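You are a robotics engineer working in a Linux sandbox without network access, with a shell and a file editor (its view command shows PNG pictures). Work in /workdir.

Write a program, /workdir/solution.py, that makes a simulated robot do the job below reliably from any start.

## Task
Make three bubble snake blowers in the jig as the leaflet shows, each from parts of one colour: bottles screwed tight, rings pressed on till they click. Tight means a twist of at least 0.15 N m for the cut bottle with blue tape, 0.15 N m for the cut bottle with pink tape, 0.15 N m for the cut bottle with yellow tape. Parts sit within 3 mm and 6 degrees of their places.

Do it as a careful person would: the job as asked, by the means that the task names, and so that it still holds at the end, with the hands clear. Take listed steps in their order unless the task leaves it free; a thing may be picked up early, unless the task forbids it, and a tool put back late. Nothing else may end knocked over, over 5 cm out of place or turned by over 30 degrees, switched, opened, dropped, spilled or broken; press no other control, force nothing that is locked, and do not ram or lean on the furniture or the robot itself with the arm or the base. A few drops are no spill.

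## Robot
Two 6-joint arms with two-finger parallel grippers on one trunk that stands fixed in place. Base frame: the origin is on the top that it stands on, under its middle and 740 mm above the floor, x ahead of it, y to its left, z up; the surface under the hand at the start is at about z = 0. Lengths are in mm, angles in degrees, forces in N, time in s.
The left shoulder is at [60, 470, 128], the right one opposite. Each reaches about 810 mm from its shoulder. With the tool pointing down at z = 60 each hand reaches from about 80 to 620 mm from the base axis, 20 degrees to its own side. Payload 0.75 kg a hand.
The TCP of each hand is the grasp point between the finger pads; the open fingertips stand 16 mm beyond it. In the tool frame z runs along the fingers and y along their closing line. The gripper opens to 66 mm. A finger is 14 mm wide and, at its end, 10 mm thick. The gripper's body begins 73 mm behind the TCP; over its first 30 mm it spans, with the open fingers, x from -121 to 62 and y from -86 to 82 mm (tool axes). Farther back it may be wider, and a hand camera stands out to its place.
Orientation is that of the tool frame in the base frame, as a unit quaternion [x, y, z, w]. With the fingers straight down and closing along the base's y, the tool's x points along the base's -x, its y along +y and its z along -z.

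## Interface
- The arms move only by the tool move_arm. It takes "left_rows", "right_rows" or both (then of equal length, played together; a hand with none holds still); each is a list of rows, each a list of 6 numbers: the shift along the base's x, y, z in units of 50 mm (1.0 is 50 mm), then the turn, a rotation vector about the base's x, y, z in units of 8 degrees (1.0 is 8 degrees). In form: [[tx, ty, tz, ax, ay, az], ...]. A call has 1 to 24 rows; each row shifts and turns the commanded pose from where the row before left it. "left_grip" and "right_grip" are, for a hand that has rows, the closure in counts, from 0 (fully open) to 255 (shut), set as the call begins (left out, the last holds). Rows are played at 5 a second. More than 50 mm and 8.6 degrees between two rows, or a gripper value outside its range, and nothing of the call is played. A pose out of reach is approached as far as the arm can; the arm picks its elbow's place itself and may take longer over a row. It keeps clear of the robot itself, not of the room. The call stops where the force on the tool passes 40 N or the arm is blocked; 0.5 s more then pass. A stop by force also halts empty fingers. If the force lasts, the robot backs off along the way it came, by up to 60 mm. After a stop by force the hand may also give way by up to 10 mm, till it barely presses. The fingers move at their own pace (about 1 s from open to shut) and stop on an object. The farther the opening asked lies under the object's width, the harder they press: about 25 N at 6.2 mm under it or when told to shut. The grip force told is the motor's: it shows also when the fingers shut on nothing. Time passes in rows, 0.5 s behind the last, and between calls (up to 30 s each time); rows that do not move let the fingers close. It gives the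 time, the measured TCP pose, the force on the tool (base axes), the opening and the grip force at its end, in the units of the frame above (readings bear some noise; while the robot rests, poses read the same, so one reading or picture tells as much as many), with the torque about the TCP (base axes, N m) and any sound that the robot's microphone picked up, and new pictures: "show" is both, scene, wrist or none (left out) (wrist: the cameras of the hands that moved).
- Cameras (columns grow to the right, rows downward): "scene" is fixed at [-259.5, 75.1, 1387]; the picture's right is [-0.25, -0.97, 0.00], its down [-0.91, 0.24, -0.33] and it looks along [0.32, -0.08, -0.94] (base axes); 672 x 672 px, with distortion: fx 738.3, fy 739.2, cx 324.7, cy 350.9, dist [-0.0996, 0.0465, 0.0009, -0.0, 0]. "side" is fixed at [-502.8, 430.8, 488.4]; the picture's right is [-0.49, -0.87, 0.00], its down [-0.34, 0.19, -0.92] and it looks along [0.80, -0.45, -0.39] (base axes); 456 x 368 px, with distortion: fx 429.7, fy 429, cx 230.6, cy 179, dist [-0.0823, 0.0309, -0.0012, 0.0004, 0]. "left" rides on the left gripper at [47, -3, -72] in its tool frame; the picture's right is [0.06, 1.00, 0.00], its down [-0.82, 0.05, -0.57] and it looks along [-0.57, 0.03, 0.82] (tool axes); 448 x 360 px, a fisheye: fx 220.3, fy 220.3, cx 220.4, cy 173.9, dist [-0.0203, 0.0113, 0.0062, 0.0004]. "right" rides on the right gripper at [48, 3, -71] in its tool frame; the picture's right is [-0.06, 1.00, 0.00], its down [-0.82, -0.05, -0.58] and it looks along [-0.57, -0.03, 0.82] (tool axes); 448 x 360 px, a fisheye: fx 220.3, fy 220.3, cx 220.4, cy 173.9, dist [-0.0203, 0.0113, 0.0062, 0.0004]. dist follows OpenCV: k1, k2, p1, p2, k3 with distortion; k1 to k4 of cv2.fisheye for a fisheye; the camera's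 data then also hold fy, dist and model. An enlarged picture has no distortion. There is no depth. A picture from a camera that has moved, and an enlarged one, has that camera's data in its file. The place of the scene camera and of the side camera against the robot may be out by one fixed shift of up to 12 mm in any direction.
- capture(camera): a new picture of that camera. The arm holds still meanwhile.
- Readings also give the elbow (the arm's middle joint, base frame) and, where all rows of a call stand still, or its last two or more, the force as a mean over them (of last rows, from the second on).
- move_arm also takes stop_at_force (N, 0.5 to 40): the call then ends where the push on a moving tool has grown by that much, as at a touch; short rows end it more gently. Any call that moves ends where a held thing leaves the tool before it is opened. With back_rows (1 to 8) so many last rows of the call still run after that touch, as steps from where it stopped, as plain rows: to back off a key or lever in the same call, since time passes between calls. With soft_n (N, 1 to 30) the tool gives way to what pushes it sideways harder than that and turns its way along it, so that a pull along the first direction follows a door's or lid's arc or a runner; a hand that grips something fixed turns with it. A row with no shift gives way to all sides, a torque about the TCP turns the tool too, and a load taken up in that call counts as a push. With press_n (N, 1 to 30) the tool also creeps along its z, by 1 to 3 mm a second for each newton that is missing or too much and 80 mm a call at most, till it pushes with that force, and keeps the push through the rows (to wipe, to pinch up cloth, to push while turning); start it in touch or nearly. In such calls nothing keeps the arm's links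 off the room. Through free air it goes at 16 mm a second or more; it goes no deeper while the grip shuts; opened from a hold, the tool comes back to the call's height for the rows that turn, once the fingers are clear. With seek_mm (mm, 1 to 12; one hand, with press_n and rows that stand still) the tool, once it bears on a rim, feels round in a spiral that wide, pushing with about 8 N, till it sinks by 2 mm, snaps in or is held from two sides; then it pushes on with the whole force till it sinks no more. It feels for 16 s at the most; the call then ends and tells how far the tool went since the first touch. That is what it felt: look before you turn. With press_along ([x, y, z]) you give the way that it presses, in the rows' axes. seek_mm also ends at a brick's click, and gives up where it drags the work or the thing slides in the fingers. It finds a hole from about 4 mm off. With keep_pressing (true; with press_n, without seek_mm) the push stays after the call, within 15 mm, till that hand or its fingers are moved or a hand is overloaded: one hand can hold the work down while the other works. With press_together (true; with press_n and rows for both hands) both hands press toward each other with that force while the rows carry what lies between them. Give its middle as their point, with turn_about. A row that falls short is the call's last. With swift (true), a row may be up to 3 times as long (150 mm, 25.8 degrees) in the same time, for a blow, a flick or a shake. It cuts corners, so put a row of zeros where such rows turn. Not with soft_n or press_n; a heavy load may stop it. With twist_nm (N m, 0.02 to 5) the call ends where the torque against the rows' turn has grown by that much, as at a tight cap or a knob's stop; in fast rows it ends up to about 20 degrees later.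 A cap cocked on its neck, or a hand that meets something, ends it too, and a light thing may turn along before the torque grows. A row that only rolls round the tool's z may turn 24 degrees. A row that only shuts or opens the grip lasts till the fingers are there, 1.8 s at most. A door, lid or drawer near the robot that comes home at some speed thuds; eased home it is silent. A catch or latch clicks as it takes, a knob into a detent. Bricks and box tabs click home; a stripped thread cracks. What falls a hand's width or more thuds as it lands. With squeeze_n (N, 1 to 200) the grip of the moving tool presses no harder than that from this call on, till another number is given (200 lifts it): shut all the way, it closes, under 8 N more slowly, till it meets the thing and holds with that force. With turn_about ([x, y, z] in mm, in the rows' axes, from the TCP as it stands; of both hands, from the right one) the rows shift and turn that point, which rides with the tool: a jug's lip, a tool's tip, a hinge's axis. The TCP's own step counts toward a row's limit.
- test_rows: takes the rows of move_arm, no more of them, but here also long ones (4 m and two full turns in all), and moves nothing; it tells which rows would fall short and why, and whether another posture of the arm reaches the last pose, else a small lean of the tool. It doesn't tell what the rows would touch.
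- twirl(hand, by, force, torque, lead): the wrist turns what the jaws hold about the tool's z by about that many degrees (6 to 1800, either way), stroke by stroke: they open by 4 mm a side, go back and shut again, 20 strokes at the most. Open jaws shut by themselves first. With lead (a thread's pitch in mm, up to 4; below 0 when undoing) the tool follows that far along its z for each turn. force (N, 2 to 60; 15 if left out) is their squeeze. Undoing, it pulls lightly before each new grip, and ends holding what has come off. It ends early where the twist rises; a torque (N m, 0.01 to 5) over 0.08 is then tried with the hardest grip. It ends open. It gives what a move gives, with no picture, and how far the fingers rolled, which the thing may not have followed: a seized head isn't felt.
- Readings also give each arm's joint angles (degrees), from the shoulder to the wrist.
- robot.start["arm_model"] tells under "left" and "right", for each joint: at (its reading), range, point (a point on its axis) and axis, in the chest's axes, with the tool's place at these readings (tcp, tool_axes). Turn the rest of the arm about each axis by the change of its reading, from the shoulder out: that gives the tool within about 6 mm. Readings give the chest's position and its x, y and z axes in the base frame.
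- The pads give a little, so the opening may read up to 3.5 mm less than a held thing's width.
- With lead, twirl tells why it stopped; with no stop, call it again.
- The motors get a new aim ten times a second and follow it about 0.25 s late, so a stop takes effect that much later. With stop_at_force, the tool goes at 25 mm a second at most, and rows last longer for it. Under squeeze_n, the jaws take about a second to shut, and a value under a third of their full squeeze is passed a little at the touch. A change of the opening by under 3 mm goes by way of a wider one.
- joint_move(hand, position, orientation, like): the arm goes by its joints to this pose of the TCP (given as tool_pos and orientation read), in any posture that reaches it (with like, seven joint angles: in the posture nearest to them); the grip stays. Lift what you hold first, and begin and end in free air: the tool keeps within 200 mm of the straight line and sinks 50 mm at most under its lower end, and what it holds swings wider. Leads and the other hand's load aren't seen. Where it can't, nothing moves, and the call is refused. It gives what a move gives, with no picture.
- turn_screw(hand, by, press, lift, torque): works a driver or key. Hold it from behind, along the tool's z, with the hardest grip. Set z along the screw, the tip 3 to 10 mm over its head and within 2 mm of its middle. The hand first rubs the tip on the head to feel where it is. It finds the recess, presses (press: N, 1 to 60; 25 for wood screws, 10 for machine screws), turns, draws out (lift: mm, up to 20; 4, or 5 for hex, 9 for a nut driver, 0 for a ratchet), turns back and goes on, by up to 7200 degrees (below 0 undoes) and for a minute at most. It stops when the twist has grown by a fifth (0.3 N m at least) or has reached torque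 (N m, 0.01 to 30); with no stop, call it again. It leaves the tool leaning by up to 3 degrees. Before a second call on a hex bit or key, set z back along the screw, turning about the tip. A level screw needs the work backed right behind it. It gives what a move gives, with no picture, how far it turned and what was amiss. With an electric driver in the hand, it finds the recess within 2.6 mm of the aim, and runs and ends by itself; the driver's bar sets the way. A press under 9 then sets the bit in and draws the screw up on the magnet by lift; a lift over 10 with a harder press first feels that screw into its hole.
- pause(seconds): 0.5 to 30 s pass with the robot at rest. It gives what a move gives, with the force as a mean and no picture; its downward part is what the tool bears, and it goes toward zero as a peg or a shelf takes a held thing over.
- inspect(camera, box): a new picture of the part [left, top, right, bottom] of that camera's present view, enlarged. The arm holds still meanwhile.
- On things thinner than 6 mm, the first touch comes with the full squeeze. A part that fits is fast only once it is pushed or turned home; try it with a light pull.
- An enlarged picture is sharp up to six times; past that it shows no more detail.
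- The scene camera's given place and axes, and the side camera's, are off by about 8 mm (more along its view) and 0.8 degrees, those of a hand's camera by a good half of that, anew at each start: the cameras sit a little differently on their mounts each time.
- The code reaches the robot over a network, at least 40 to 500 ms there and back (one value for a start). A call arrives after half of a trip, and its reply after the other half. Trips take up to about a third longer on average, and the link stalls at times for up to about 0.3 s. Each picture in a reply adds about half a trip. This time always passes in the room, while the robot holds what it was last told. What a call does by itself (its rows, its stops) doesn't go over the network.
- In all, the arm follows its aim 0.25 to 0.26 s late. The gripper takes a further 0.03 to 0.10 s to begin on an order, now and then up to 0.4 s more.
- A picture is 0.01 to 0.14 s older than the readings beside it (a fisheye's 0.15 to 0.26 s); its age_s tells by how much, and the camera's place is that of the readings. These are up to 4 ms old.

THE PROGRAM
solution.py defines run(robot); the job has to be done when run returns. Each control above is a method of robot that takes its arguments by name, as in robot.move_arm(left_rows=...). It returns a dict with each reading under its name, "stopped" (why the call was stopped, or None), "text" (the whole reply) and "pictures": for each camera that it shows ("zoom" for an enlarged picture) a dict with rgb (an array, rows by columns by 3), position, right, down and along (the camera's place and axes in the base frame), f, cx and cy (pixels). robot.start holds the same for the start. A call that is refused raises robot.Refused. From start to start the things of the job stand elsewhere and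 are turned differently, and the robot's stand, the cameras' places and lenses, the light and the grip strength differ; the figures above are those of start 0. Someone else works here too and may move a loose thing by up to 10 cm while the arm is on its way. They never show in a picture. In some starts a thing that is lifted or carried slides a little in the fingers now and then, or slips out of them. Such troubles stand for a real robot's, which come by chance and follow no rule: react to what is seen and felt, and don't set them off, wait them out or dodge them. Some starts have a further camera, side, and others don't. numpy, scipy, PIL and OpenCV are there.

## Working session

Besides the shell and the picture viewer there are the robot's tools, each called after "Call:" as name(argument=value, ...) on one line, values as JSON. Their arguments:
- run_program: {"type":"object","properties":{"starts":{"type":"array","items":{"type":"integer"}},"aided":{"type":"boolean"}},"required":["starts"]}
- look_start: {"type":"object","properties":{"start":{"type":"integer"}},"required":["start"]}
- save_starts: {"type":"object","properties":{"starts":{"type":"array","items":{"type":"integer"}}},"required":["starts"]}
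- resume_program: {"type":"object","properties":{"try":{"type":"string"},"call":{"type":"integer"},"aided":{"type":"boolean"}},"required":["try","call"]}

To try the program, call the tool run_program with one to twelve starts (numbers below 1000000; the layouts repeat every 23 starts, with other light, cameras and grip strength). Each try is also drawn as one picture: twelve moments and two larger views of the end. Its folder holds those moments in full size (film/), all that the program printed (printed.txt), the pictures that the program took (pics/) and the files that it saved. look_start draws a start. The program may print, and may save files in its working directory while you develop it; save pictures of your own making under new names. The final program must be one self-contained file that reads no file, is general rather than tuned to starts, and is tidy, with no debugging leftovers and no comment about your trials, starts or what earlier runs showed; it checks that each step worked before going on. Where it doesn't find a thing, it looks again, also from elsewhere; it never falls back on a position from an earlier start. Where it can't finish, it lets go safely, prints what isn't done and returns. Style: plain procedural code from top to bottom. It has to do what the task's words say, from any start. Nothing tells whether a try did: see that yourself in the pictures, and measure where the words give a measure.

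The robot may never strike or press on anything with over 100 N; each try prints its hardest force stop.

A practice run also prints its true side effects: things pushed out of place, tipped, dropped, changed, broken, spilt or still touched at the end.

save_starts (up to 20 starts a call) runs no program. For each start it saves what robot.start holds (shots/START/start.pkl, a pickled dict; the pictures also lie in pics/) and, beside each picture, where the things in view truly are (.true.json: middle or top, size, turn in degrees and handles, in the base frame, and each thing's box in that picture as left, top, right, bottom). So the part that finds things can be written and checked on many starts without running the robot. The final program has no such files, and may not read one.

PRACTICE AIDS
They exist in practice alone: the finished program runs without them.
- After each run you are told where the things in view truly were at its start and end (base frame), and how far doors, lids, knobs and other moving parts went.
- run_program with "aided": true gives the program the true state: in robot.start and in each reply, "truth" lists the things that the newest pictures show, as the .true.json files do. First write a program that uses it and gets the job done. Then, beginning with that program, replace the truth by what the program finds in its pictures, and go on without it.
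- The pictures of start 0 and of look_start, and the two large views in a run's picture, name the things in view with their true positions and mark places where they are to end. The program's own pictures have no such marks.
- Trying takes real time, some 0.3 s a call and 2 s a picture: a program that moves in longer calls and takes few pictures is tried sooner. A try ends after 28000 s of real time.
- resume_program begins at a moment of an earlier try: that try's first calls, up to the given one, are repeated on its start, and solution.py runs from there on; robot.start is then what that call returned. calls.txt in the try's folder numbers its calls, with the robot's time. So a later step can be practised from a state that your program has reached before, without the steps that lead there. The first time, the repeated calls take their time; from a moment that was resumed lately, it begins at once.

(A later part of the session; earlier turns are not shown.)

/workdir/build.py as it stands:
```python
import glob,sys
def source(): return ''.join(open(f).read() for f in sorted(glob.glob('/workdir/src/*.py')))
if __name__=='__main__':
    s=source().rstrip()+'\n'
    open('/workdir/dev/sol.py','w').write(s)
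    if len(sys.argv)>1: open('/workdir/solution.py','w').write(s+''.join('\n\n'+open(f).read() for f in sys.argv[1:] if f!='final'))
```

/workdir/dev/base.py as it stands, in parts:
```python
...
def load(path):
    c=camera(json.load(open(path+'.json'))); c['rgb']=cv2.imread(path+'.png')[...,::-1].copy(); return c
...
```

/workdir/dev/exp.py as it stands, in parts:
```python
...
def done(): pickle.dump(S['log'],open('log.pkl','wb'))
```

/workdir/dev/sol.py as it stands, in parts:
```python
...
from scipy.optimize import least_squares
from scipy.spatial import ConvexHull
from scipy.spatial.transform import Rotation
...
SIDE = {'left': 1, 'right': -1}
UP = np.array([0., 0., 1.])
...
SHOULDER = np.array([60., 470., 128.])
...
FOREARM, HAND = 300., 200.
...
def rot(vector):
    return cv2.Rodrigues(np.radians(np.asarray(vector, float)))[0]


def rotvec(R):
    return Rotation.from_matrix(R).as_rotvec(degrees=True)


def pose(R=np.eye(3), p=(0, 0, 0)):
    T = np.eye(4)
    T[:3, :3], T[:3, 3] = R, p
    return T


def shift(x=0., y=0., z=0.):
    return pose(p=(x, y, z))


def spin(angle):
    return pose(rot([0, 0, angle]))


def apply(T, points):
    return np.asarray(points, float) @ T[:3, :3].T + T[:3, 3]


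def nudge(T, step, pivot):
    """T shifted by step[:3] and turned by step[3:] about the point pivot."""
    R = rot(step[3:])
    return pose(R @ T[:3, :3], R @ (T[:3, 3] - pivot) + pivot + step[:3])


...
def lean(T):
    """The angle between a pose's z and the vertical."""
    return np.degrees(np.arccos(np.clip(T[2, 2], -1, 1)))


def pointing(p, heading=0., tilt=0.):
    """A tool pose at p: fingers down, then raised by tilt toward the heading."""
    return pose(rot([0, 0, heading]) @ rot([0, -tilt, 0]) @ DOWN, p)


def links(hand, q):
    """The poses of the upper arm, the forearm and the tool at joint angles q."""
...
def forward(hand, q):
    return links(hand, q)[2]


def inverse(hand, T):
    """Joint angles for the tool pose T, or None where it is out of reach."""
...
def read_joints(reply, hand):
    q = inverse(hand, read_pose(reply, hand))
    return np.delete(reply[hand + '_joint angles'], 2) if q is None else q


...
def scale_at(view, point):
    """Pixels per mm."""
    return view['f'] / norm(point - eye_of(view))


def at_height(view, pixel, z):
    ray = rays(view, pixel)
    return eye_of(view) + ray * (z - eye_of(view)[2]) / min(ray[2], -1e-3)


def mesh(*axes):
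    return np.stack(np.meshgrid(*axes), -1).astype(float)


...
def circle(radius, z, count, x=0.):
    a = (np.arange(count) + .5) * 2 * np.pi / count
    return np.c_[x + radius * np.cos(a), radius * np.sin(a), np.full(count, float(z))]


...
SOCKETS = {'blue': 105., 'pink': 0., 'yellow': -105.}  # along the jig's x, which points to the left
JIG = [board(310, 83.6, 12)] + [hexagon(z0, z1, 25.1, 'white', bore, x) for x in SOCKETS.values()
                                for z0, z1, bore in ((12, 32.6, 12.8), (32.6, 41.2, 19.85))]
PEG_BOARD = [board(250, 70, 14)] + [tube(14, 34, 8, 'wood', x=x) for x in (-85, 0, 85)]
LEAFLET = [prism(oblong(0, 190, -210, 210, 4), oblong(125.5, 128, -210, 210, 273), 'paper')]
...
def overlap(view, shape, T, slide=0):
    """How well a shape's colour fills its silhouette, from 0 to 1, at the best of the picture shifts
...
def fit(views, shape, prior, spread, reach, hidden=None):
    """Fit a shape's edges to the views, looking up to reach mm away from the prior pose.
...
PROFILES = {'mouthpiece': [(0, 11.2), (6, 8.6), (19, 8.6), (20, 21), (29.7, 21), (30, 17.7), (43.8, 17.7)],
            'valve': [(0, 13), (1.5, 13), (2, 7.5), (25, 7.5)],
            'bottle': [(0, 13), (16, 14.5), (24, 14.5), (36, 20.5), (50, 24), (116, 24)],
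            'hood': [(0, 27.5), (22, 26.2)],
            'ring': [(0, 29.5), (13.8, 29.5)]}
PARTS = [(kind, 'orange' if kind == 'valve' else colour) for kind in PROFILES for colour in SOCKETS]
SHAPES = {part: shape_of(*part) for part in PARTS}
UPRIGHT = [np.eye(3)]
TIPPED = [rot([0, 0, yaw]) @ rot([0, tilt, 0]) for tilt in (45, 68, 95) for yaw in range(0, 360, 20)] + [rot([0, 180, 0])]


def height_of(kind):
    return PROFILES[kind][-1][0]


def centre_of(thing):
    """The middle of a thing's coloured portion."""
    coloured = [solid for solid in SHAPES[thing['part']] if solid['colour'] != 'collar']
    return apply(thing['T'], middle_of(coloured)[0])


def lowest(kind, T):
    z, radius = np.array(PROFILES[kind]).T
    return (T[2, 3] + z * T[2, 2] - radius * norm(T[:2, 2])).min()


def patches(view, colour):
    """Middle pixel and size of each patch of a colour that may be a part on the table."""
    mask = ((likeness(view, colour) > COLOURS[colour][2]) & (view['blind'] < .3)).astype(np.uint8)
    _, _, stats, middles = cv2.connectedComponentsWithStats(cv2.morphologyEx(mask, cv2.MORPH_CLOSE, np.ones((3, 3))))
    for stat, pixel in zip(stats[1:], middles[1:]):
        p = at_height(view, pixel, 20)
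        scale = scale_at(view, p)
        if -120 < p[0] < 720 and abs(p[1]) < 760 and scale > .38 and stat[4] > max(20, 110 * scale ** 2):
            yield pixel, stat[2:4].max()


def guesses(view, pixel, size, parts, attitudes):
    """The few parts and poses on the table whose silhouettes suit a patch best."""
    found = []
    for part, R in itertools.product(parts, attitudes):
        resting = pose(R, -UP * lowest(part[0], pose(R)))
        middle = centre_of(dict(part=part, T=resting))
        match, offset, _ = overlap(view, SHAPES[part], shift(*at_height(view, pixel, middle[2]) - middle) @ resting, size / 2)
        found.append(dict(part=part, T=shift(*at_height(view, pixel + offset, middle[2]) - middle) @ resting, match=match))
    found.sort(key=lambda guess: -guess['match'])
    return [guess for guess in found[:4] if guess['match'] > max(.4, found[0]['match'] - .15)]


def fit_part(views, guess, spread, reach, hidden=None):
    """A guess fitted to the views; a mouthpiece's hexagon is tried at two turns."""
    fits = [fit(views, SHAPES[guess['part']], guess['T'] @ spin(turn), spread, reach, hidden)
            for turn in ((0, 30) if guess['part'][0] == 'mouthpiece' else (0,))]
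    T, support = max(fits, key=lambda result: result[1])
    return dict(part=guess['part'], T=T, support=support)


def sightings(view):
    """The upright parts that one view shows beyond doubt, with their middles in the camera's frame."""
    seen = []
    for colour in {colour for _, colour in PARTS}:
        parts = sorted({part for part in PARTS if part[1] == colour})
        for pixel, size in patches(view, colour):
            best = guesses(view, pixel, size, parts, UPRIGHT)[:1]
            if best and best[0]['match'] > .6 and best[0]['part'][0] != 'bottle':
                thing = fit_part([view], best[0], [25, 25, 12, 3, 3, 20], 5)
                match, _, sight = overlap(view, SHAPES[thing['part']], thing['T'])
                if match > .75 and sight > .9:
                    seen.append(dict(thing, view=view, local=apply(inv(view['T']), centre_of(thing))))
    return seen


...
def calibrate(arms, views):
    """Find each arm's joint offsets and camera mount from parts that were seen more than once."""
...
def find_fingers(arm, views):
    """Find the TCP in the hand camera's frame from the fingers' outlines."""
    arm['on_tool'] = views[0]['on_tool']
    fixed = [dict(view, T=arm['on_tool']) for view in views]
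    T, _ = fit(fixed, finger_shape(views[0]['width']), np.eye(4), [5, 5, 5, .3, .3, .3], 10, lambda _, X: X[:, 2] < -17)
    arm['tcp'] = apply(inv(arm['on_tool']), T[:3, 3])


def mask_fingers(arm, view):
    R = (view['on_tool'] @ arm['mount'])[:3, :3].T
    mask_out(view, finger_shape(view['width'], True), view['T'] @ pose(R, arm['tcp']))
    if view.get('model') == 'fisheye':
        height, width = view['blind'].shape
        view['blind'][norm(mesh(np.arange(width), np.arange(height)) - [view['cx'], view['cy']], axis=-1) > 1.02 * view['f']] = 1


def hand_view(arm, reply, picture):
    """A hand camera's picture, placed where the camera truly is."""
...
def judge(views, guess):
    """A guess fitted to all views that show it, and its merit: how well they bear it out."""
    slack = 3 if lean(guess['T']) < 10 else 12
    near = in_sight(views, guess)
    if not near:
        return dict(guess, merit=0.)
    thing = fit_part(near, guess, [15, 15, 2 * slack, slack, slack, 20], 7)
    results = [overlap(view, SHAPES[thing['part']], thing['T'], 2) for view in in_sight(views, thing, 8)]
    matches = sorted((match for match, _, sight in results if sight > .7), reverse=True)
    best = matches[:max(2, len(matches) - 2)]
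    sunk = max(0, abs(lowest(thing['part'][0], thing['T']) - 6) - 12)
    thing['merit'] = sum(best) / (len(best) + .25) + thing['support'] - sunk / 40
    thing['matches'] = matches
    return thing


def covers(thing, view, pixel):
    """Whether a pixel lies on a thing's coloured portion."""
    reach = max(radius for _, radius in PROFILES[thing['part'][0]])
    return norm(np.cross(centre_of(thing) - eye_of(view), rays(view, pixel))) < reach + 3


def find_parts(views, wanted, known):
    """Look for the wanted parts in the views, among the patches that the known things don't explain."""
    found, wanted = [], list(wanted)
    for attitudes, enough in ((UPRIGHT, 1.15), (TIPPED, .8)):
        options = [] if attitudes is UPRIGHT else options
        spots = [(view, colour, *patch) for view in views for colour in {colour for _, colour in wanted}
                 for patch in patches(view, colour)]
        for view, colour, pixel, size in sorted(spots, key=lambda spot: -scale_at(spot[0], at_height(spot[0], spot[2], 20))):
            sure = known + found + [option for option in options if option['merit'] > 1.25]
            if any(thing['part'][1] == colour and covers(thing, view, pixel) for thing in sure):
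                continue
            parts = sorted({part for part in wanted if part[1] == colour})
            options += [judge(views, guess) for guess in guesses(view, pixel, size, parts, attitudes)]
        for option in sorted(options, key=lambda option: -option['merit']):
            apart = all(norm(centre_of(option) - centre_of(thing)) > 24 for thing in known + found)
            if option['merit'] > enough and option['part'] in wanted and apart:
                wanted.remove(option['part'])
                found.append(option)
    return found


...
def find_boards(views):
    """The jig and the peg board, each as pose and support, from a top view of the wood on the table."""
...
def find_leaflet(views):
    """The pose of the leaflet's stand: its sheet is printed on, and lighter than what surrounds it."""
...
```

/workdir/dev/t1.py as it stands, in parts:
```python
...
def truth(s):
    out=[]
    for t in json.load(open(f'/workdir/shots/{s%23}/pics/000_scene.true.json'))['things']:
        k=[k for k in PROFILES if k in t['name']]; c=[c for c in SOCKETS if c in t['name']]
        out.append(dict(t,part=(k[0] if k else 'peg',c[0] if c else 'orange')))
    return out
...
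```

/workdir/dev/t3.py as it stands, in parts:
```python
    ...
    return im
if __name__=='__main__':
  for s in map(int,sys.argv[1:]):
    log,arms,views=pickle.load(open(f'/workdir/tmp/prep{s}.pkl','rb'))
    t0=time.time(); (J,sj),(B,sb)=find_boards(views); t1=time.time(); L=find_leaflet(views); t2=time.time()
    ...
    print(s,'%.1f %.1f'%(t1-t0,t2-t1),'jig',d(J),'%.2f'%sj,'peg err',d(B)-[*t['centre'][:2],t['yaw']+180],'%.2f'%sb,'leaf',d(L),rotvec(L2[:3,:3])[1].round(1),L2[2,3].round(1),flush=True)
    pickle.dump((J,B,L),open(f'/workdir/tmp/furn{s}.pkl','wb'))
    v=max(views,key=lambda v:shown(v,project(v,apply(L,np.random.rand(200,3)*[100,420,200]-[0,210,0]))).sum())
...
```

View /workdir/tmp/a.png

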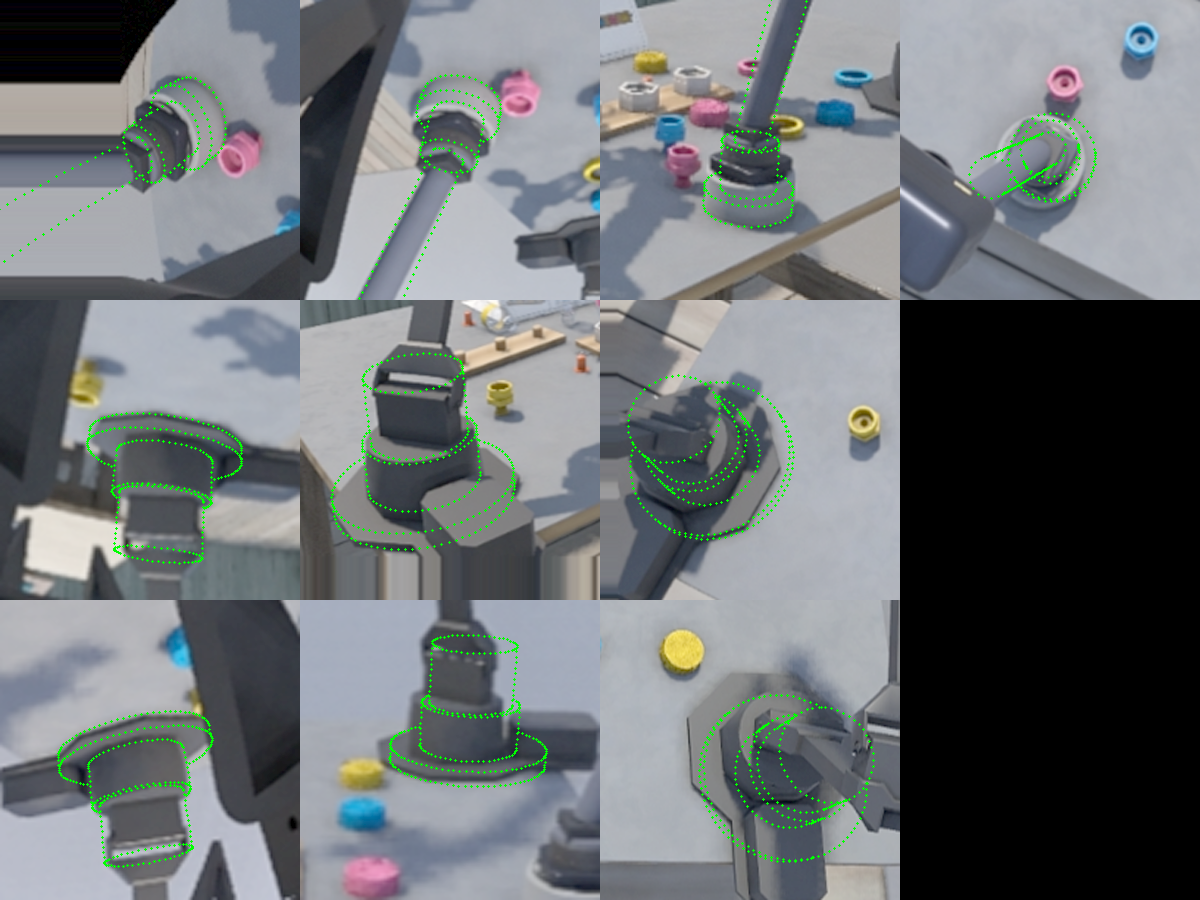

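```bash
cd /workdir
cat > src/f_motion.py <<'EOF'
# ---------------------------------------------------------------- keeping clear of things

LIMITS = np.array([[-165, -95, 20, -160, 8, -160], [165, 62, 150, 160, 121, 160]])
LEVERS = np.array([8, 8, 7, 2.5, 3.5, 2])  # about how far the hand moves for a degree of each joint
# boxes round the hand as x, |y| and z ranges in the tool frame; the y of a finger counts from its inner face
FINGER_BOXES = np.array([[-4, 10, 0, 10, 0, 16], [-10, 17, 0, 15, -20, 0], [-19, 25, 0, 22, -42, -20], [-28, 31, 0, 28, -73, -42]])
BODY_BOXES = np.array([[-28, 28, 0, 86, -103, -73], [20, 63, 0, 16, -103, -70], [-121, -28, 0, 25, -142, -93],
                       [-36, 36, 0, 42, -230, -100]])


def skin(profile, step, margin=0.):
    """Points (x, y, z, margin) on the surface of a round body with an outline of (z, radius)."""
    outline = np.array([(profile[0][0], 0), *profile, (profile[-1][0], 0)], float)
    rings = [p for a, b in zip(outline, outline[1:]) for p in np.linspace(a, b, int(norm(b - a) / step) + 1, endpoint=False)]
    points = np.vstack([circle(radius, z, int(2 * np.pi * radius / step) + 1) for z, radius in rings])
    return np.c_[points, np.full(len(points), margin)]


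def slab(low, high, step, margin=0.):
    """Points (x, y, z, margin) on the top and the sides of the solid between two oblongs."""
    faces = [high] + [[low[i], low[i - 1], high[i - 1], high[i]] for i in range(4)]
    points = []
    for a, b, c, d in faces:
        across = int(norm(b - a) / step) + 2
        points.append(np.linspace(np.linspace(a, b, across), np.linspace(d, c, across), int(norm(d - a) / step) + 2).reshape(-1, 3))
    return np.c_[np.vstack(points), np.full(len(np.vstack(points)), margin)]


def moved(T, points):
    return np.c_[apply(T, points[:, :3]), points[:, 3]]


SKINS = {kind: skin(profile, 8) for kind, profile in PROFILES.items()}
ROBOT_SKIN = np.vstack([skin([(0, 52), (60, 48), (62, 34), (95, 34)], 14, 5),
                        moved(pose(rot([0, -14, 0]), [0, 0, 80]), skin([(0, 20), (500, 20)], 20, 14))] +
                       [moved(shift(60, y), skin([(0, 105), (14, 105), (15, 68), (80, 68), (81, 55), (165, 55)], 18, 8))
                        for y in (-SHOULDER[1], SHOULDER[1])])


def furniture_skin(job):
    sockets = [moved(shift(x), skin([(12, 28), (41.2, 28)], 8)) for x in SOCKETS.values()]
    pegs = [moved(shift(*peg['axis']), skin([(14, 8), (34, 8)], 8)) for peg in PEG_BOARD[1:]]
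    return np.vstack([ROBOT_SKIN, moved(job['leaflet'], slab(LEAFLET[0]['low'], LEAFLET[0]['high'], 18, 7)),
                      moved(job['jig'], np.vstack([slab(JIG[0]['low'], JIG[0]['high'], 10, 1)] + sockets)),
                      moved(job['peg board'], np.vstack([slab(PEG_BOARD[0]['low'], PEG_BOARD[0]['high'], 10, 1)] + pegs))])


def obstacles(job, *leave_out):
    return np.vstack([job['furniture']] + [moved(thing['T'], SKINS[thing['part'][0]]) for thing in job['things']
                                           if not any(thing is other for other in leave_out)])


def hand_room(tool, width, points):
    """The distance from the hand, open to width, to the nearest of the points or to the table."""
    boxes = np.vstack([FINGER_BOXES + np.array([0, 0, 1, 1, 0, 0]) * width / 2, BODY_BOXES])
    centres, halves = (boxes[:, 1::2] + boxes[:, ::2]) / 2, (boxes[:, 1::2] - boxes[:, ::2]) / 2
    up = tool[2, :3] * [1, -np.sign(tool[2, 1]), 1]
    table = (tool[2, 3] + centres @ up - halves @ np.abs(up)).min() + 5
    P = (points[:, :3] - tool[:3, 3]) @ tool[:3, :3]
    P[:, 1] = np.abs(P[:, 1])
    near = (P[:, 1] < 120) & (np.abs(P[:, 0] + 30) < 125) & (np.abs(P[:, 2] + 105) < 155)
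    gaps = np.maximum(np.abs(P[near, None] - centres) - halves, 0)
    return min(table, (np.sqrt((gaps * gaps).sum(-1).min(1)) - points[near, 3]).min(initial=30))


def body_room(T, length, radius, points):
    """The distance from a cylinder along T's z to the nearest of the points."""
    P = (points[:, :3] - T[:3, 3]) @ T[:3, :3]
    side = np.maximum(np.hypot(P[:, 0], P[:, 1]) - radius, 0)
    return (np.hypot(side, np.maximum(np.abs(P[:, 2] - length / 2) - length / 2, 0)) - points[:, 3]).min(initial=1e3)


def part_room(kind, T, points):
    return body_room(T, height_of(kind), max(radius for _, radius in PROFILES[kind]), points)


def arm_room(hand, q, width, points):
    """The least room round the hand and the forearm, the arm's own upper arm included."""
    upper, fore, tool = links(hand, q)
    own = np.c_[apply(upper, np.linspace(UP * 40, UP * 220, 7)), np.full(7, 32)]
    return min(hand_room(tool, width, np.vstack([points, own])), body_room(fore, FOREARM, 32, points[points[:, 2] > 60]))


def joints_for(arm, T):
    """The true joint angles that put the TCP at T, or None where the arm can't take them."""
    q = inverse(arm['hand'], T @ shift(*-tcp_offset(arm)))
    return q if q is not None and (q > LIMITS[0]).all() and (q < LIMITS[1]).all() else None


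def tcp_offset(arm):
    return apply(arm['on_tool'] @ arm['mount'], arm['tcp']) if 'tcp' in arm else np.zeros(3)


def tool_of(arm):
    """Where the tool truly is."""
    return forward(arm['hand'], arm['q']) @ shift(*tcp_offset(arm))


def home_of(hand):
    return inverse(hand, pointing([270, 480 * SIDE[hand], 250]))


def between(a, b, step):
    return np.linspace(a, b, int(norm((b - a) * LEVERS) / step) + 2)[1:]


def route(job, arm, goal):
    """Joint angles that lead to the goal with room for the arm and for what it holds."""
    hand, held = arm['hand'], arm['held']
    other = next(other for other in job['arms'].values() if other is not arm)
    _, fore, tool = links(other['hand'], other['q'])
    points = np.vstack([obstacles(job, held), np.c_[apply(fore, np.linspace(0 * UP, FOREARM * UP, 6)), np.full(6, 50)],
                        np.c_[apply(tool, [[0, 0, -20], [-20, 0, -110]]), [70, 115]]])

    def room(q):
        gap = arm_room(hand, q, arm['width'], points)
        if held:
            T = forward(hand, q) @ arm['grip']
            gap = min(gap, part_room(held['part'][0], T, points), lowest(held['part'][0], T))
        return gap

    ends = [(q, room(q)) for q in (arm['q'], goal)]

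    def clear(q):
        return room(q) > min(22, *(gap - 2 + .12 * norm((q - end) * LEVERS) for end, gap in ends))

    nodes = [arm['q'], goal, home_of(hand)]
    for (q, _), rise, share in itertools.product(ends, (35, 90, 170), (0, .12, .3)):
        T = forward(hand, q)
        inward = (SHOULDER * [1, SIDE[hand], 1] - T[:3, 3]) * [share, share, 0]
        nodes.append(joints_for(arm, shift(*inward + UP * rise) @ T))
    nodes += [joints_for(arm, pointing([x, y * SIDE[hand], 300], heading * SIDE[hand], 15))
              for x, y, heading in itertools.product((180, 330), (120, 300), (-130, -50, 30))]
    nodes = np.array(nodes[:2] + [q for q in nodes[2:] if q is not None and clear(q)])
    cost = norm((nodes[:, None] - nodes) * LEVERS, axis=-1) + 30
    checked = {}
    while True:
        length, before = dijkstra(cost, indices=1, return_predecessors=True)
        if np.isinf(length[0]):
            raise RuntimeError('no free way for the %s arm' % hand)
        hops, node = [], 0
        while node != 1:
            hops.append((node, before[node]))
            node = before[node]
        for a, b in hops:
            if (a, b) not in checked:
                checked[a, b] = all(clear(q) for q in between(nodes[a], nodes[b], 20))
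            if not checked[a, b]:
                cost[a, b] = cost[b, a] = np.inf
                break
        else:
            return [q for a, b in hops for q in between(nodes[a], nodes[b], 30 if held else 42)]


# ---------------------------------------------------------------- moving

PLAY = np.array([.2, .55, .55, .15, .2, .15])  # how far a joint's aim runs ahead of the joint when it moves
STILL = [0.] * 6


def take_reading(job, reply):
    for hand, arm in job['arms'].items():
        arm.update(reply=reply, q=read_joints(reply, hand) + arm['offsets'], width=reply[hand + '_gripper_width'])
        if arm['held']:
            arm['held']['T'] = tool_of(arm) @ arm['grip']


def reset_aim(arm):
    """After a stop, the robot aims at where the hand has got to."""
    arm.update(aim=arm['q'] - arm['offsets'], lead=np.zeros(6))


def rows_for(arm, path):
    """Rows that lead the joints along a path, taking up each joint's play where it turns round."""
    rows, q = [], arm['q']
    for target in path:
        lead = np.where(np.abs(target - q) > .02, np.sign(target - q) * PLAY, arm['lead'])
        aim = arm['aim'] + target - q + lead - arm['lead']
        A, B = forward(arm['hand'], arm['aim']), forward(arm['hand'], aim)
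        row = np.r_[(B[:3, 3] - A[:3, 3]) / 50, rotvec(B[:3, :3] @ A[:3, :3].T) / 8]
        count = int(max(norm(row[:3]), norm(row[3:])) / .98) + 1
        rows += [(row / count).tolist()] * count
        arm.update(aim=aim, lead=lead)
        q = target
    return rows


def drive(job, paths, show=False, **options):
    """Play a path of joint angles for each hand named; gives the last reply."""
    arms = [job['arms'][hand] for hand in paths]
    rows = {arm['hand'] + '_rows': rows_for(arm, paths[arm['hand']]) for arm in arms}
    count = max(1, max(map(len, rows.values())) + 2 * show)
    for first in range(0, count, 24):
        last = min(first + 24, count)
        reply = job['robot'].move_arm(**{key: (value + [STILL] * count)[first:last] for key, value in rows.items()},
                                      show='wrist' if show and last == count else 'none', **options)
        if reply['stopped']:
            break
    goals = [(paths[arm['hand']] or [arm['q']])[-1] for arm in arms]
    take_reading(job, reply)
    for arm, goal in zip(arms, goals):
        arm['lead'] = np.clip(arm['lead'] + goal - arm['q'], -PLAY, PLAY)
        if reply['stopped']:
            reset_aim(arm)
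    return reply


def line_to(arm, goal, step):
    """Joint angles along the straight line from the tool's pose to the goal."""
    start = tool_of(arm)
    way = np.r_[goal[:3, 3] - start[:3, 3], rotvec(goal[:3, :3] @ start[:3, :3].T)]
    count = int(max(norm(way[:3]), 2 * norm(way[3:])) / step) + 1
    path = [inverse(arm['hand'], nudge(start, way * k / count, start[:3, 3]) @ shift(*-tcp_offset(arm)))
            for k in range(1, count + 1)]
    if any(q is None for q in path):
        raise RuntimeError('out of reach of the %s arm' % arm['hand'])
    return path


def glide(job, arm, goal, step=10., **options):
    return drive(job, {arm['hand']: line_to(arm, goal, step)}, **options)


def settle(job, arm, goal, point=(0, 0, 0), within=.8):
    """Correct the pose till a point that rides with the tool is where the goal puts it."""
    for _ in range(5):
        miss = apply(tool_of(arm), point) - apply(goal, point)
        if norm(miss * [1, 1, .6]) < within and norm(rotvec(goal[:3, :3] @ tool_of(arm)[:3, :3].T)) < 1.2 * within:
            return True
        glide(job, arm, goal)
    return False


def travel(job, arm, goal, **options):
    """Go by a free way to the tool pose or the joint angles goal."""
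    q = goal if np.ndim(goal) == 1 else joints_for(arm, goal)
    if q is None:
        raise RuntimeError('out of reach of the %s arm' % arm['hand'])
    reply = drive(job, {arm['hand']: route(job, arm, q)}, **options)
    if reply['stopped']:
        raise RuntimeError('the %s arm was stopped: %s' % (arm['hand'], reply['stopped']))
    return reply


def set_fingers(job, arm, width, squeeze=200, **options):
    counts = int(np.clip(round(255 * (1 - width / 66)), 0, 255))
    return drive(job, {arm['hand']: []}, squeeze_n=squeeze, **{arm['hand'] + '_grip': counts}, **options)


def look(job, arm, reply=None):
    """The hand camera's view: from a reply that holds its picture, or else a new one."""
    if not (reply and arm['hand'] in (reply.get('pictures') or ())):
        reply = job['robot'].capture(camera=arm['hand'])
    view = hand_view(arm, arm['reply'], reply['pictures'][arm['hand']])
    if 'tcp' in arm:
        arm['on_tool'] = view['on_tool']
        mask_fingers(arm, view)
    return view


EOF
sed -i 's/^from scipy.spatial import ConvexHull/from scipy.sparse.csgraph import dijkstra\nfrom scipy.spatial import ConvexHull/' src/a_geometry.py
python3 - <<'EOF'
p='/workdir/src/e_find.py'; s=open(p).read()
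s=s[:s.index("def find_parts")]+'''def find_parts(views, wanted, known):
    """Look for the wanted parts in the views, among the patches that the known things don't explain."""
    found, options, wanted = [], [], list(wanted)
    for attitudes, enough in ((UPRIGHT, 1.1), (TIPPED, .8)):
        spots = [(view, colour, *patch) for view in views for colour in {colour for _, colour in wanted}
                 for patch in patches(view, colour)]
        for view, colour, pixel, size in sorted(spots, key=lambda spot: -spot[3]):
            sure = known + found + [option for option in options if option['merit'] > 1.2]
            if not any(thing['part'][1] == colour and covers(thing, view, pixel) for thing in sure):
                parts = sorted({part for part in wanted if part[1] == colour})
                options += [judge(views, guess) for guess in guesses(view, pixel, size, parts, attitudes)]
        for option in sorted(options, key=lambda option: -option['merit']):
            apart = all(norm(centre_of(option) - centre_of(thing)) > 22 for thing in known + found)
            if option['merit'] > enough and option['part'] in wanted and apart:
                wanted.remove(option['part'])
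                found.append(option)
    return found


'''
s=s.replace("/ (len(best) + .25) + thing['support'] - sunk / 40","/ (len(best) + .25) + thing['support'] - sunk / 40 - .1 * (lean(thing['T']) > 10)")
open(p,'w').write(s)
p='/workdir/src/d_map.py'; s=open(p).read()
s=s.replace('''UPRIGHT = [np.eye(3)]
TIPPED = [rot([0, 0, yaw]) @ rot([0, tilt, 0]) for tilt in (45, 68, 95) for yaw in range(0, 360, 20)] + [rot([0, 180, 0])]
''','''UPRIGHT = {kind: [np.eye(3)] for kind in PROFILES}
TIPPED = {kind: [rot([0, 0, yaw]) @ rot([0, tilt, 0]) for tilt in tilts for yaw in range(0, 360, step)]
          for kind, tilts, step in (('mouthpiece', [95], 30), ('valve', [103], 30), ('bottle', [48, 70, 92], 20),
                                    ('hood', [20], 60), ('ring', [20], 60))}
''')
s=s.replace("for part, R in itertools.product(parts, attitudes):","for part, R in ((part, R) for part in parts for R in attitudes[part[0]]):")
s=s.replace("        match, offset, _ = overlap(view, SHAPES[part], shift(*at_height(view, pixel, middle[2]) - middle) @ resting, size / 2)\n",
"        T = shift(*at_height(view, pixel, middle[2]) - middle) @ resting\n        match, offset, _ = overlap(view, SHAPES[part], T, max(size / 2, 26 * scale_at(view, T[:3, 3])))\n")
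s=s.replace("stat[4] > max(20, 110 * scale ** 2)","stat[4] > max(16, 80 * scale ** 2)")
open(p,'w').write(s)
EOF
python3 build.py; cat > dev/t2.py <<'EOF'
from t1 import *
def report(s,found,lim=1.15):
    th=truth(s); out=[]; used=[]
    mid=lambda g: apply(g['T'],[0,0,height_of(g['part'][0])/2])
    for t in th:
        if t['part'][0]=='peg': continue
        c=[g for g in found if g['part']==t['part']]
        g=min(c,key=lambda g:norm(mid(g)-t['centre'])) if c else None
        if g is None or norm(mid(g)-t['centre'])>18: out.append(f"MISS {t['part']} {t['centre']} tilt {t['tilt']}"); continue
        used.append(id(g))
        if abs(t['tilt']-lean(g['T']))>5 or g['merit']<lim: out.append(f"{t['part']} err {mid(g)-t['centre']} tilt {t['tilt']}/{lean(g['T']):.0f} merit {g['merit']:.2f} sup {g['support']:.2f} {np.round(g['matches'],2).tolist()}")
    out+=[f"FALSE {g['part']} {mid(g)} tilt {lean(g['T']):.0f} merit {g['merit']:.2f} sup {g['support']:.2f} {np.round(g['matches'],2).tolist()}" for g in found if id(g) not in used]
    return out
if __name__=='__main__':
  for s in map(int,sys.argv[1:]):
    log,arms,views=pickle.load(open(f'/workdir/tmp/prep{s}.pkl','rb'))
    J,B,L=pickle.load(open(f'/workdir/tmp/furn{s}.pkl','rb'))
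    t0=time.time(); found=find_parts(views,PARTS,[])
    print(s,'%.0fs'%(time.time()-t0),*report(s,found,1.05),sep='\n    ',flush=True)
    pickle.dump(found,open(f'/workdir/tmp/found{s}.pkl','wb'))
EOF
export OMP_NUM_THREADS=1; cd dev; (python3 t2.py 1 3 4 6 7 9 > ../tmp/o1 & python3 t2.py 11 13 15 19 20 21 > ../tmp/o2; wait); cat ../tmp/o1 ../tmp/o2
```

```text
1
    22s
    MISS ('hood', 'blue') [154.0, -590.0, 11.0] tilt 0
    ('bottle', 'pink') err [5.1 2.9 1.5] tilt 0/1 merit 0.89 sup 0.32 [0.68, 0.62, 0.6]
    ('bottle', 'yellow') err [6.7 2.5 2.9] tilt 0/1 merit 0.94 sup 0.41 [0.65, 0.53]
3
    21s
    ('bottle', 'pink') err [ 1.2 -4.5  1.9] tilt 0/0 merit 0.88 sup 0.34 [0.68, 0.54, 0.21, 0.0]
4
    30s
    ('mouthpiece', 'yellow') err [ 2.1  6.9 -2.3] tilt 98/6 merit 1.11 sup 0.35 [0.84, 0.82, 0.78, 0.77, 0.76, 0.76, 0.72, 0.6]
    ('bottle', 'blue') err [-5.8  0.5 -1.5] tilt 0/1 merit 0.98 sup 0.45 [0.66]
    ('bottle', 'pink') err [-7.3  1.9  3.8] tilt 0/1 merit 1.04 sup 0.48 [0.73, 0.52]
6
    40s
    ('bottle', 'blue') err [-4.1 -5.7 -0.4] tilt 0/1 merit 1.02 sup 0.39 [0.71, 0.7, 0.69, 0.66]
7
    13s
9
    21s
    ('valve', 'orange') err [-1.6 -0.8 -2.7] tilt 0/1 merit 1.02 sup 0.43 [0.66, 0.66, 0.18, 0.0]
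    ('bottle', 'yellow') err [-5.3 -1.2  2. ] tilt 90/90 merit 0.87 sup 0.47 [0.75, 0.37]
11
    19s
    MISS ('bottle', 'blue') [269.0, -41.0, 70.0] tilt 0
13
    20s
    ('bottle', 'pink') err [ 4.6 -8.6  0.2] tilt 90/89 merit 0.95 sup 0.40 [0.89, 0.62, 0.61, 0.6, 0.59]
15
    16s
    MISS ('bottle', 'pink') [334.0, 391.0, 58.0] tilt 0
19
    21s
    MISS ('bottle', 'pink') [217.0, 443.0, 58.0] tilt 0
    ('bottle', 'yellow') err [-4.1 -0.1 -0.3] tilt 0/1 merit 1.05 sup 0.48 [0.7]
20
    12s
    MISS ('bottle', 'blue') [231.0, 199.0, 24.0] tilt 90
    ('bottle', 'yellow') err [ 0.5 -0.6 -0.8] tilt 0/1 merit 1.01 sup 0.42 [0.7, 0.62]
    FALSE ('bottle', 'blue') [209.1 199.5  23.5] tilt 93 merit 1.32 sup 0.59 [0.95, 0.91, 0.89]
21
    42s
    MISS ('hood', 'pink') [138.0, -614.0, 11.0] tilt 0
    ('bottle', 'pink') err [-9.9 -3.4  7.3] tilt 0/3 merit 1.00 sup 0.30 [0.81, 0.75, 0.72, 0.68, 0.66]
```

```bash
cd /workdir && python3 - <<'EOF'
p='/workdir/src/e_find.py'; s=open(p).read()
s=s.replace("((UPRIGHT, 1.1), (TIPPED, .8))","((UPRIGHT, 1.2), (TIPPED, .8))")
open(p,'w').write(s)
p='/workdir/src/d_map.py'; s=open(p).read()
old=s[s.index("def fit_part"):s.index("def sightings")]
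new='''def fit_part(views, guess, spread, reach, hidden=None):
    """A guess fitted to the views, along with the poses that it is easily mistaken for."""
    kind, starts = guess['part'][0], [guess['T']]
    if kind == 'mouthpiece':
        starts.append(guess['T'] @ spin(30))
    if kind == 'bottle' and lean(guess['T']) > 60:
        middle = apply(inv(guess['T']), centre_of(guess))
        starts.append(guess['T'] @ pose(rot([0, 180, 0]), 2 * middle))
    T, support = max((fit(views, SHAPES[guess['part']], T, spread, reach, hidden) for T in starts), key=lambda f: f[1])
    return dict(part=guess['part'], T=T, support=support)


'''
s=s.replace(old,new); open(p,'w').write(s)
EOF
cat > src/g_plan.py <<'EOF'
# ---------------------------------------------------------------- choosing hands, grasps and resting places

WIDTHS = {'mouthpiece': 35.4, 'valve': 15., 'bottle': 48., 'hood': 54., 'ring': 59.}
GRIP_HEIGHTS = {'mouthpiece': [38], 'valve': [20.5], 'bottle': [96, 68], 'hood': [11], 'ring': [7.5]}
RISES = {'mouthpiece': 48, 'valve': 40, 'bottle': 42, 'hood': 36, 'ring': 36}  # straight way down to a part or a place
HEADINGS = np.arange(0, 360, 20)
TILTS = [0, 15, -15, 30, -30, 45, -45, 60, -60, 75]


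def opening_for(kind):
    return min(66., WIDTHS[kind] + 18)


def grasp_of(kind, height, tilt, heading):
    """A tool pose in a part's frame. An upright hand holds a bottle on its own axis, so as to twirl it."""
    return pointing(UP * height, heading, tilt) @ shift(0 if kind == 'bottle' else -2.5, 0, -11)


def strain(arm, kind, tool, points):
    """How awkward it is to come straight down to a tool pose with open fingers; infinite where it can't be done."""
    if tool[2, 2] > -.2 or abs(tool[2, 1]) > .45:
        return np.inf
    path = [joints_for(arm, shift(z=rise) @ tool) for rise in np.linspace(0, RISES[kind], 4)]
    if any(q is None for q in path):
        return np.inf
    room = 12.
    for q in path:
        room = min(room, arm_room(arm['hand'], q, opening_for(kind), points))
        if room < 1:
            return np.inf
    _, _, elbow, roll, pitch, twist = np.abs(path[0])
    return (12 / room + (max(0, 55 - elbow) / 15) ** 2 + (roll / 70) ** 2 + (twist / 170) ** 2 + max(0, 25 - pitch) / 10
            + ((180 - lean(tool)) / 30) ** 2 + 20 * tool[2, 1] ** 2)


def place_at(T, **more):
    """A pose of a part, with room to remember how awkward its grasps are."""
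    return dict(more, T=T, strains={})


def strains_at(place, arm, kind, height, tilt, points):
    key = arm['hand'], height, tilt
    if key not in place['strains']:
        screwed = place.get('socket') and kind == 'bottle'
        barred = screwed and (tilt, height) != (0, GRIP_HEIGHTS[kind][0])
        place['strains'][key] = np.array([np.inf if barred else strain(arm, kind, place['T'] @ grasp_of(kind, height, tilt, heading), points)
                                          for heading in HEADINGS])
    return place['strains'][key]


def best_move(job, kind, start, goal, points):
    """The best way for one hand to take a part from one place to another."""
    best = dict(cost=np.inf)
    turns = HEADINGS - HEADINGS[:, None]
    for tilt, height, arm in itertools.product(TILTS, GRIP_HEIGHTS[kind], job['arms'].values()):
        if (tilt / 30) ** 2 + 2 > best['cost']:
            break
        picks = strains_at(start, arm, kind, height, tilt, points)
        if np.isinf(picks).all():
            continue
        costs = picks[:, None] + strains_at(goal, arm, kind, height, tilt, points) + (height != GRIP_HEIGHTS[kind][0])
        if kind == 'mouthpiece' and goal.get('socket'):
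            costs[turns % 60 != 0] = np.inf
        i, j = np.unravel_index(costs.argmin(), costs.shape)
        if costs[i, j] < best['cost']:
            best = dict(cost=costs[i, j], arm=arm, grasp=grasp_of(kind, height, tilt, HEADINGS[i]),
                        goal=goal['T'] @ spin(turns[i, j]), socket=goal.get('socket'))
    return best


def resting_places(kind, points):
    """Free places on the table, some that suit each hand and some that suit both."""
    spots = mesh(np.arange(120, 481, 15), np.arange(-420, 421, 15)).reshape(-1, 2)
    tree = cKDTree(points[points[:, 2] < 200, :2])
    room = tree.query(spots)[0] - WIDTHS[kind] / 2
    left, right = (norm(spots - SHOULDER[:2] * [1, s], axis=1) for s in SIDE.values())
    places = []
    for reach, count in ((np.maximum(left, right), 3), (np.abs(left - 350), 2), (np.abs(right - 350), 2)):
        score = np.where(room > 18, reach - 2 * np.minimum(room, 70), np.inf)
        for _ in range(count):
            if np.isfinite(score.min()):
                spot = spots[score.argmin()]
                places.append(place_at(shift(*spot)))
                score[norm(spots - spot, axis=1) < 70] = np.inf
    return places


def pinned(thing, points):
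    """Whether something lies on an upright thing."""
    kind = thing['part'][0]
    above = thing['T'] @ shift(z=height_of(kind) + 2)
    return lean(thing['T']) < 10 and body_room(above, RISES[kind], WIDTHS[kind] / 2 - 4, points) < 1


def next_move(job, thing, goal, points, via=()):
    """The first move of the best way to bring a thing to the goal: directly, or by way of a resting place.

    Without a goal, the move to the best resting place."""
    kind, start = thing['part'][0], place_at(thing['T'])
    best = dict(cost=np.inf)
    if pinned(thing, points):
        return best
    if goal and lean(thing['T']) < 10:
        best = best_move(job, kind, start, goal, points)
    if best['cost'] > 9:
        for place in resting_places(kind, points):
            move = best_move(job, kind, start, place, points)
            if goal and move['cost'] < best['cost']:
                move['cost'] += 2 + best_move(job, kind, place, goal, points)['cost']
            best = min(best, move, key=lambda option: option['cost'])
    return best


EOF
sed -i 's/^from scipy.spatial import ConvexHull/from scipy.spatial import ConvexHull, cKDTree/' src/a_geometry.py
cat > src/h_survey.py <<'EOF'
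# ---------------------------------------------------------------- surveying the table

# x, y and heading of the left hand's views; the right hand's mirror them
STATIONS = [(330, 540, 80), (420, 380, -5), (400, 170, -30), (170, 170, 0), (280, 90, -90), (330, 330, -90), (260, 400, -160)]


def new_job(robot):
    arms = {hand: dict(hand=hand, offsets=np.zeros(6), mount=np.eye(4), held=None) for hand in SIDE}
    job = dict(robot=robot, arms=arms, things=[])
    take_reading(job, robot.start)
    for arm in arms.values():
        reset_aim(arm)
    return job


def tour(job, stations, height):
    """Both hands' views from high over the table. The hands take turns in the middle."""
    views = []
    for pair in list(zip(stations, stations[2:] + stations[:2])) + [None]:
        paths = {}
        for i, (hand, arm) in enumerate(job['arms'].items()):
            goal = home_of(hand)
            if pair:
                x, y, heading = pair[i]
                goal = inverse(hand, pointing([x, y * SIDE[hand], height], heading * SIDE[hand]))
            paths[hand] = list(between(arm['q'], goal, 45))
        reply = drive(job, paths, show=bool(pair))
        if pair:
            views += [look(job, arm, reply) for arm in job['arms'].values()]
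    return views


def survey(job):
    """Calibrate the arms and find the jig, the peg board, the leaflet and the parts."""
    arms = job['arms']
    views = tour(job, STATIONS, 235)
    for hand, arm in arms.items():
        own = [view for view in views if view['hand'] == hand]
        find_fingers(arm, own)
        for view in own:
            mask_fingers(arm, view)
    calibrate(arms, views)
    take_reading(job, arms['left']['reply'])
    (job['jig'], _), (job['peg board'], _) = find_boards(views)
    job['leaflet'] = find_leaflet(views)
    job['furniture'] = furniture_skin(job)
    job['things'] = find_parts(views, PARTS, [])
    return views


EOF
cat > dev/x1.py <<'EOF'
import pickle, time
def run(robot):
    job=new_job(robot); t0=time.time()
    views=survey(job)
    for v in views: v['cache']={}
    job['robot']=None
    pickle.dump((job,views),open('job.pkl','wb')); job['robot']=robot
    np.set_printoptions(precision=1,suppress=True,linewidth=200)
    print('survey',time.time()-t0,len(job['things']))
    rng=np.random.default_rng(0); log=[]
    for hand,arm in job['arms'].items():
        for p in ([300,300,200],[310,20,200],[200,200,190]):
            T=pointing(np.array(p)*[1,SIDE[hand],1],-40*SIDE[hand]); travel(job,arm,T)
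            for d in ([0,0,0],[0,0,-20],[2,0,0],[0,-2,0],[-1,1,1]):
                T=shift(*d)@T; E=[]
                for k in range(4):
                    a0,q0,l0=arm['aim'].copy(),arm['q'].copy(),arm['lead'].copy()
                    glide(job,arm,T); e=tool_of(arm)[:3,3]-T[:3,3]; E.append(e); log.append((hand,a0,q0,l0,arm['aim'].copy(),arm['q'].copy(),joints_for(arm,T)))
                    if norm(e)<.7: break
                print(hand,p,d,*E)
        travel(job,arm,home_of(hand))
    pickle.dump(log,open('log.pkl','wb'))
EOF
python3 build.py dev/x1.py; cd dev; python3 -c "
from sol import *
np.set_printoptions(precision=0,suppress=True)
for x,y,h in STATIONS: print(inverse('left',pointing([x,y,235],h)))
print(len(ROBOT_SKIN),{k:len(v) for k,v in SKINS.items()})"
```

```text
[-15. -15. 105.  -0.  90.  65.]
[14.  2. 86. -0. 92.  9.]
[41. 20. 62. -0. 98. 11.]
[70. -8. 97. -0. 90. 70.]
[ 60.  16.  67.  -0.  97. -30.]
[ 27. -11. 100.  -0.  90. -63.]
[  19.  -28.  115.   -0.   93. -141.]
1476 {'mouthpiece': 156, 'valve': 53, 'bottle': 345, 'hood': 154, 'ring': 145}
```

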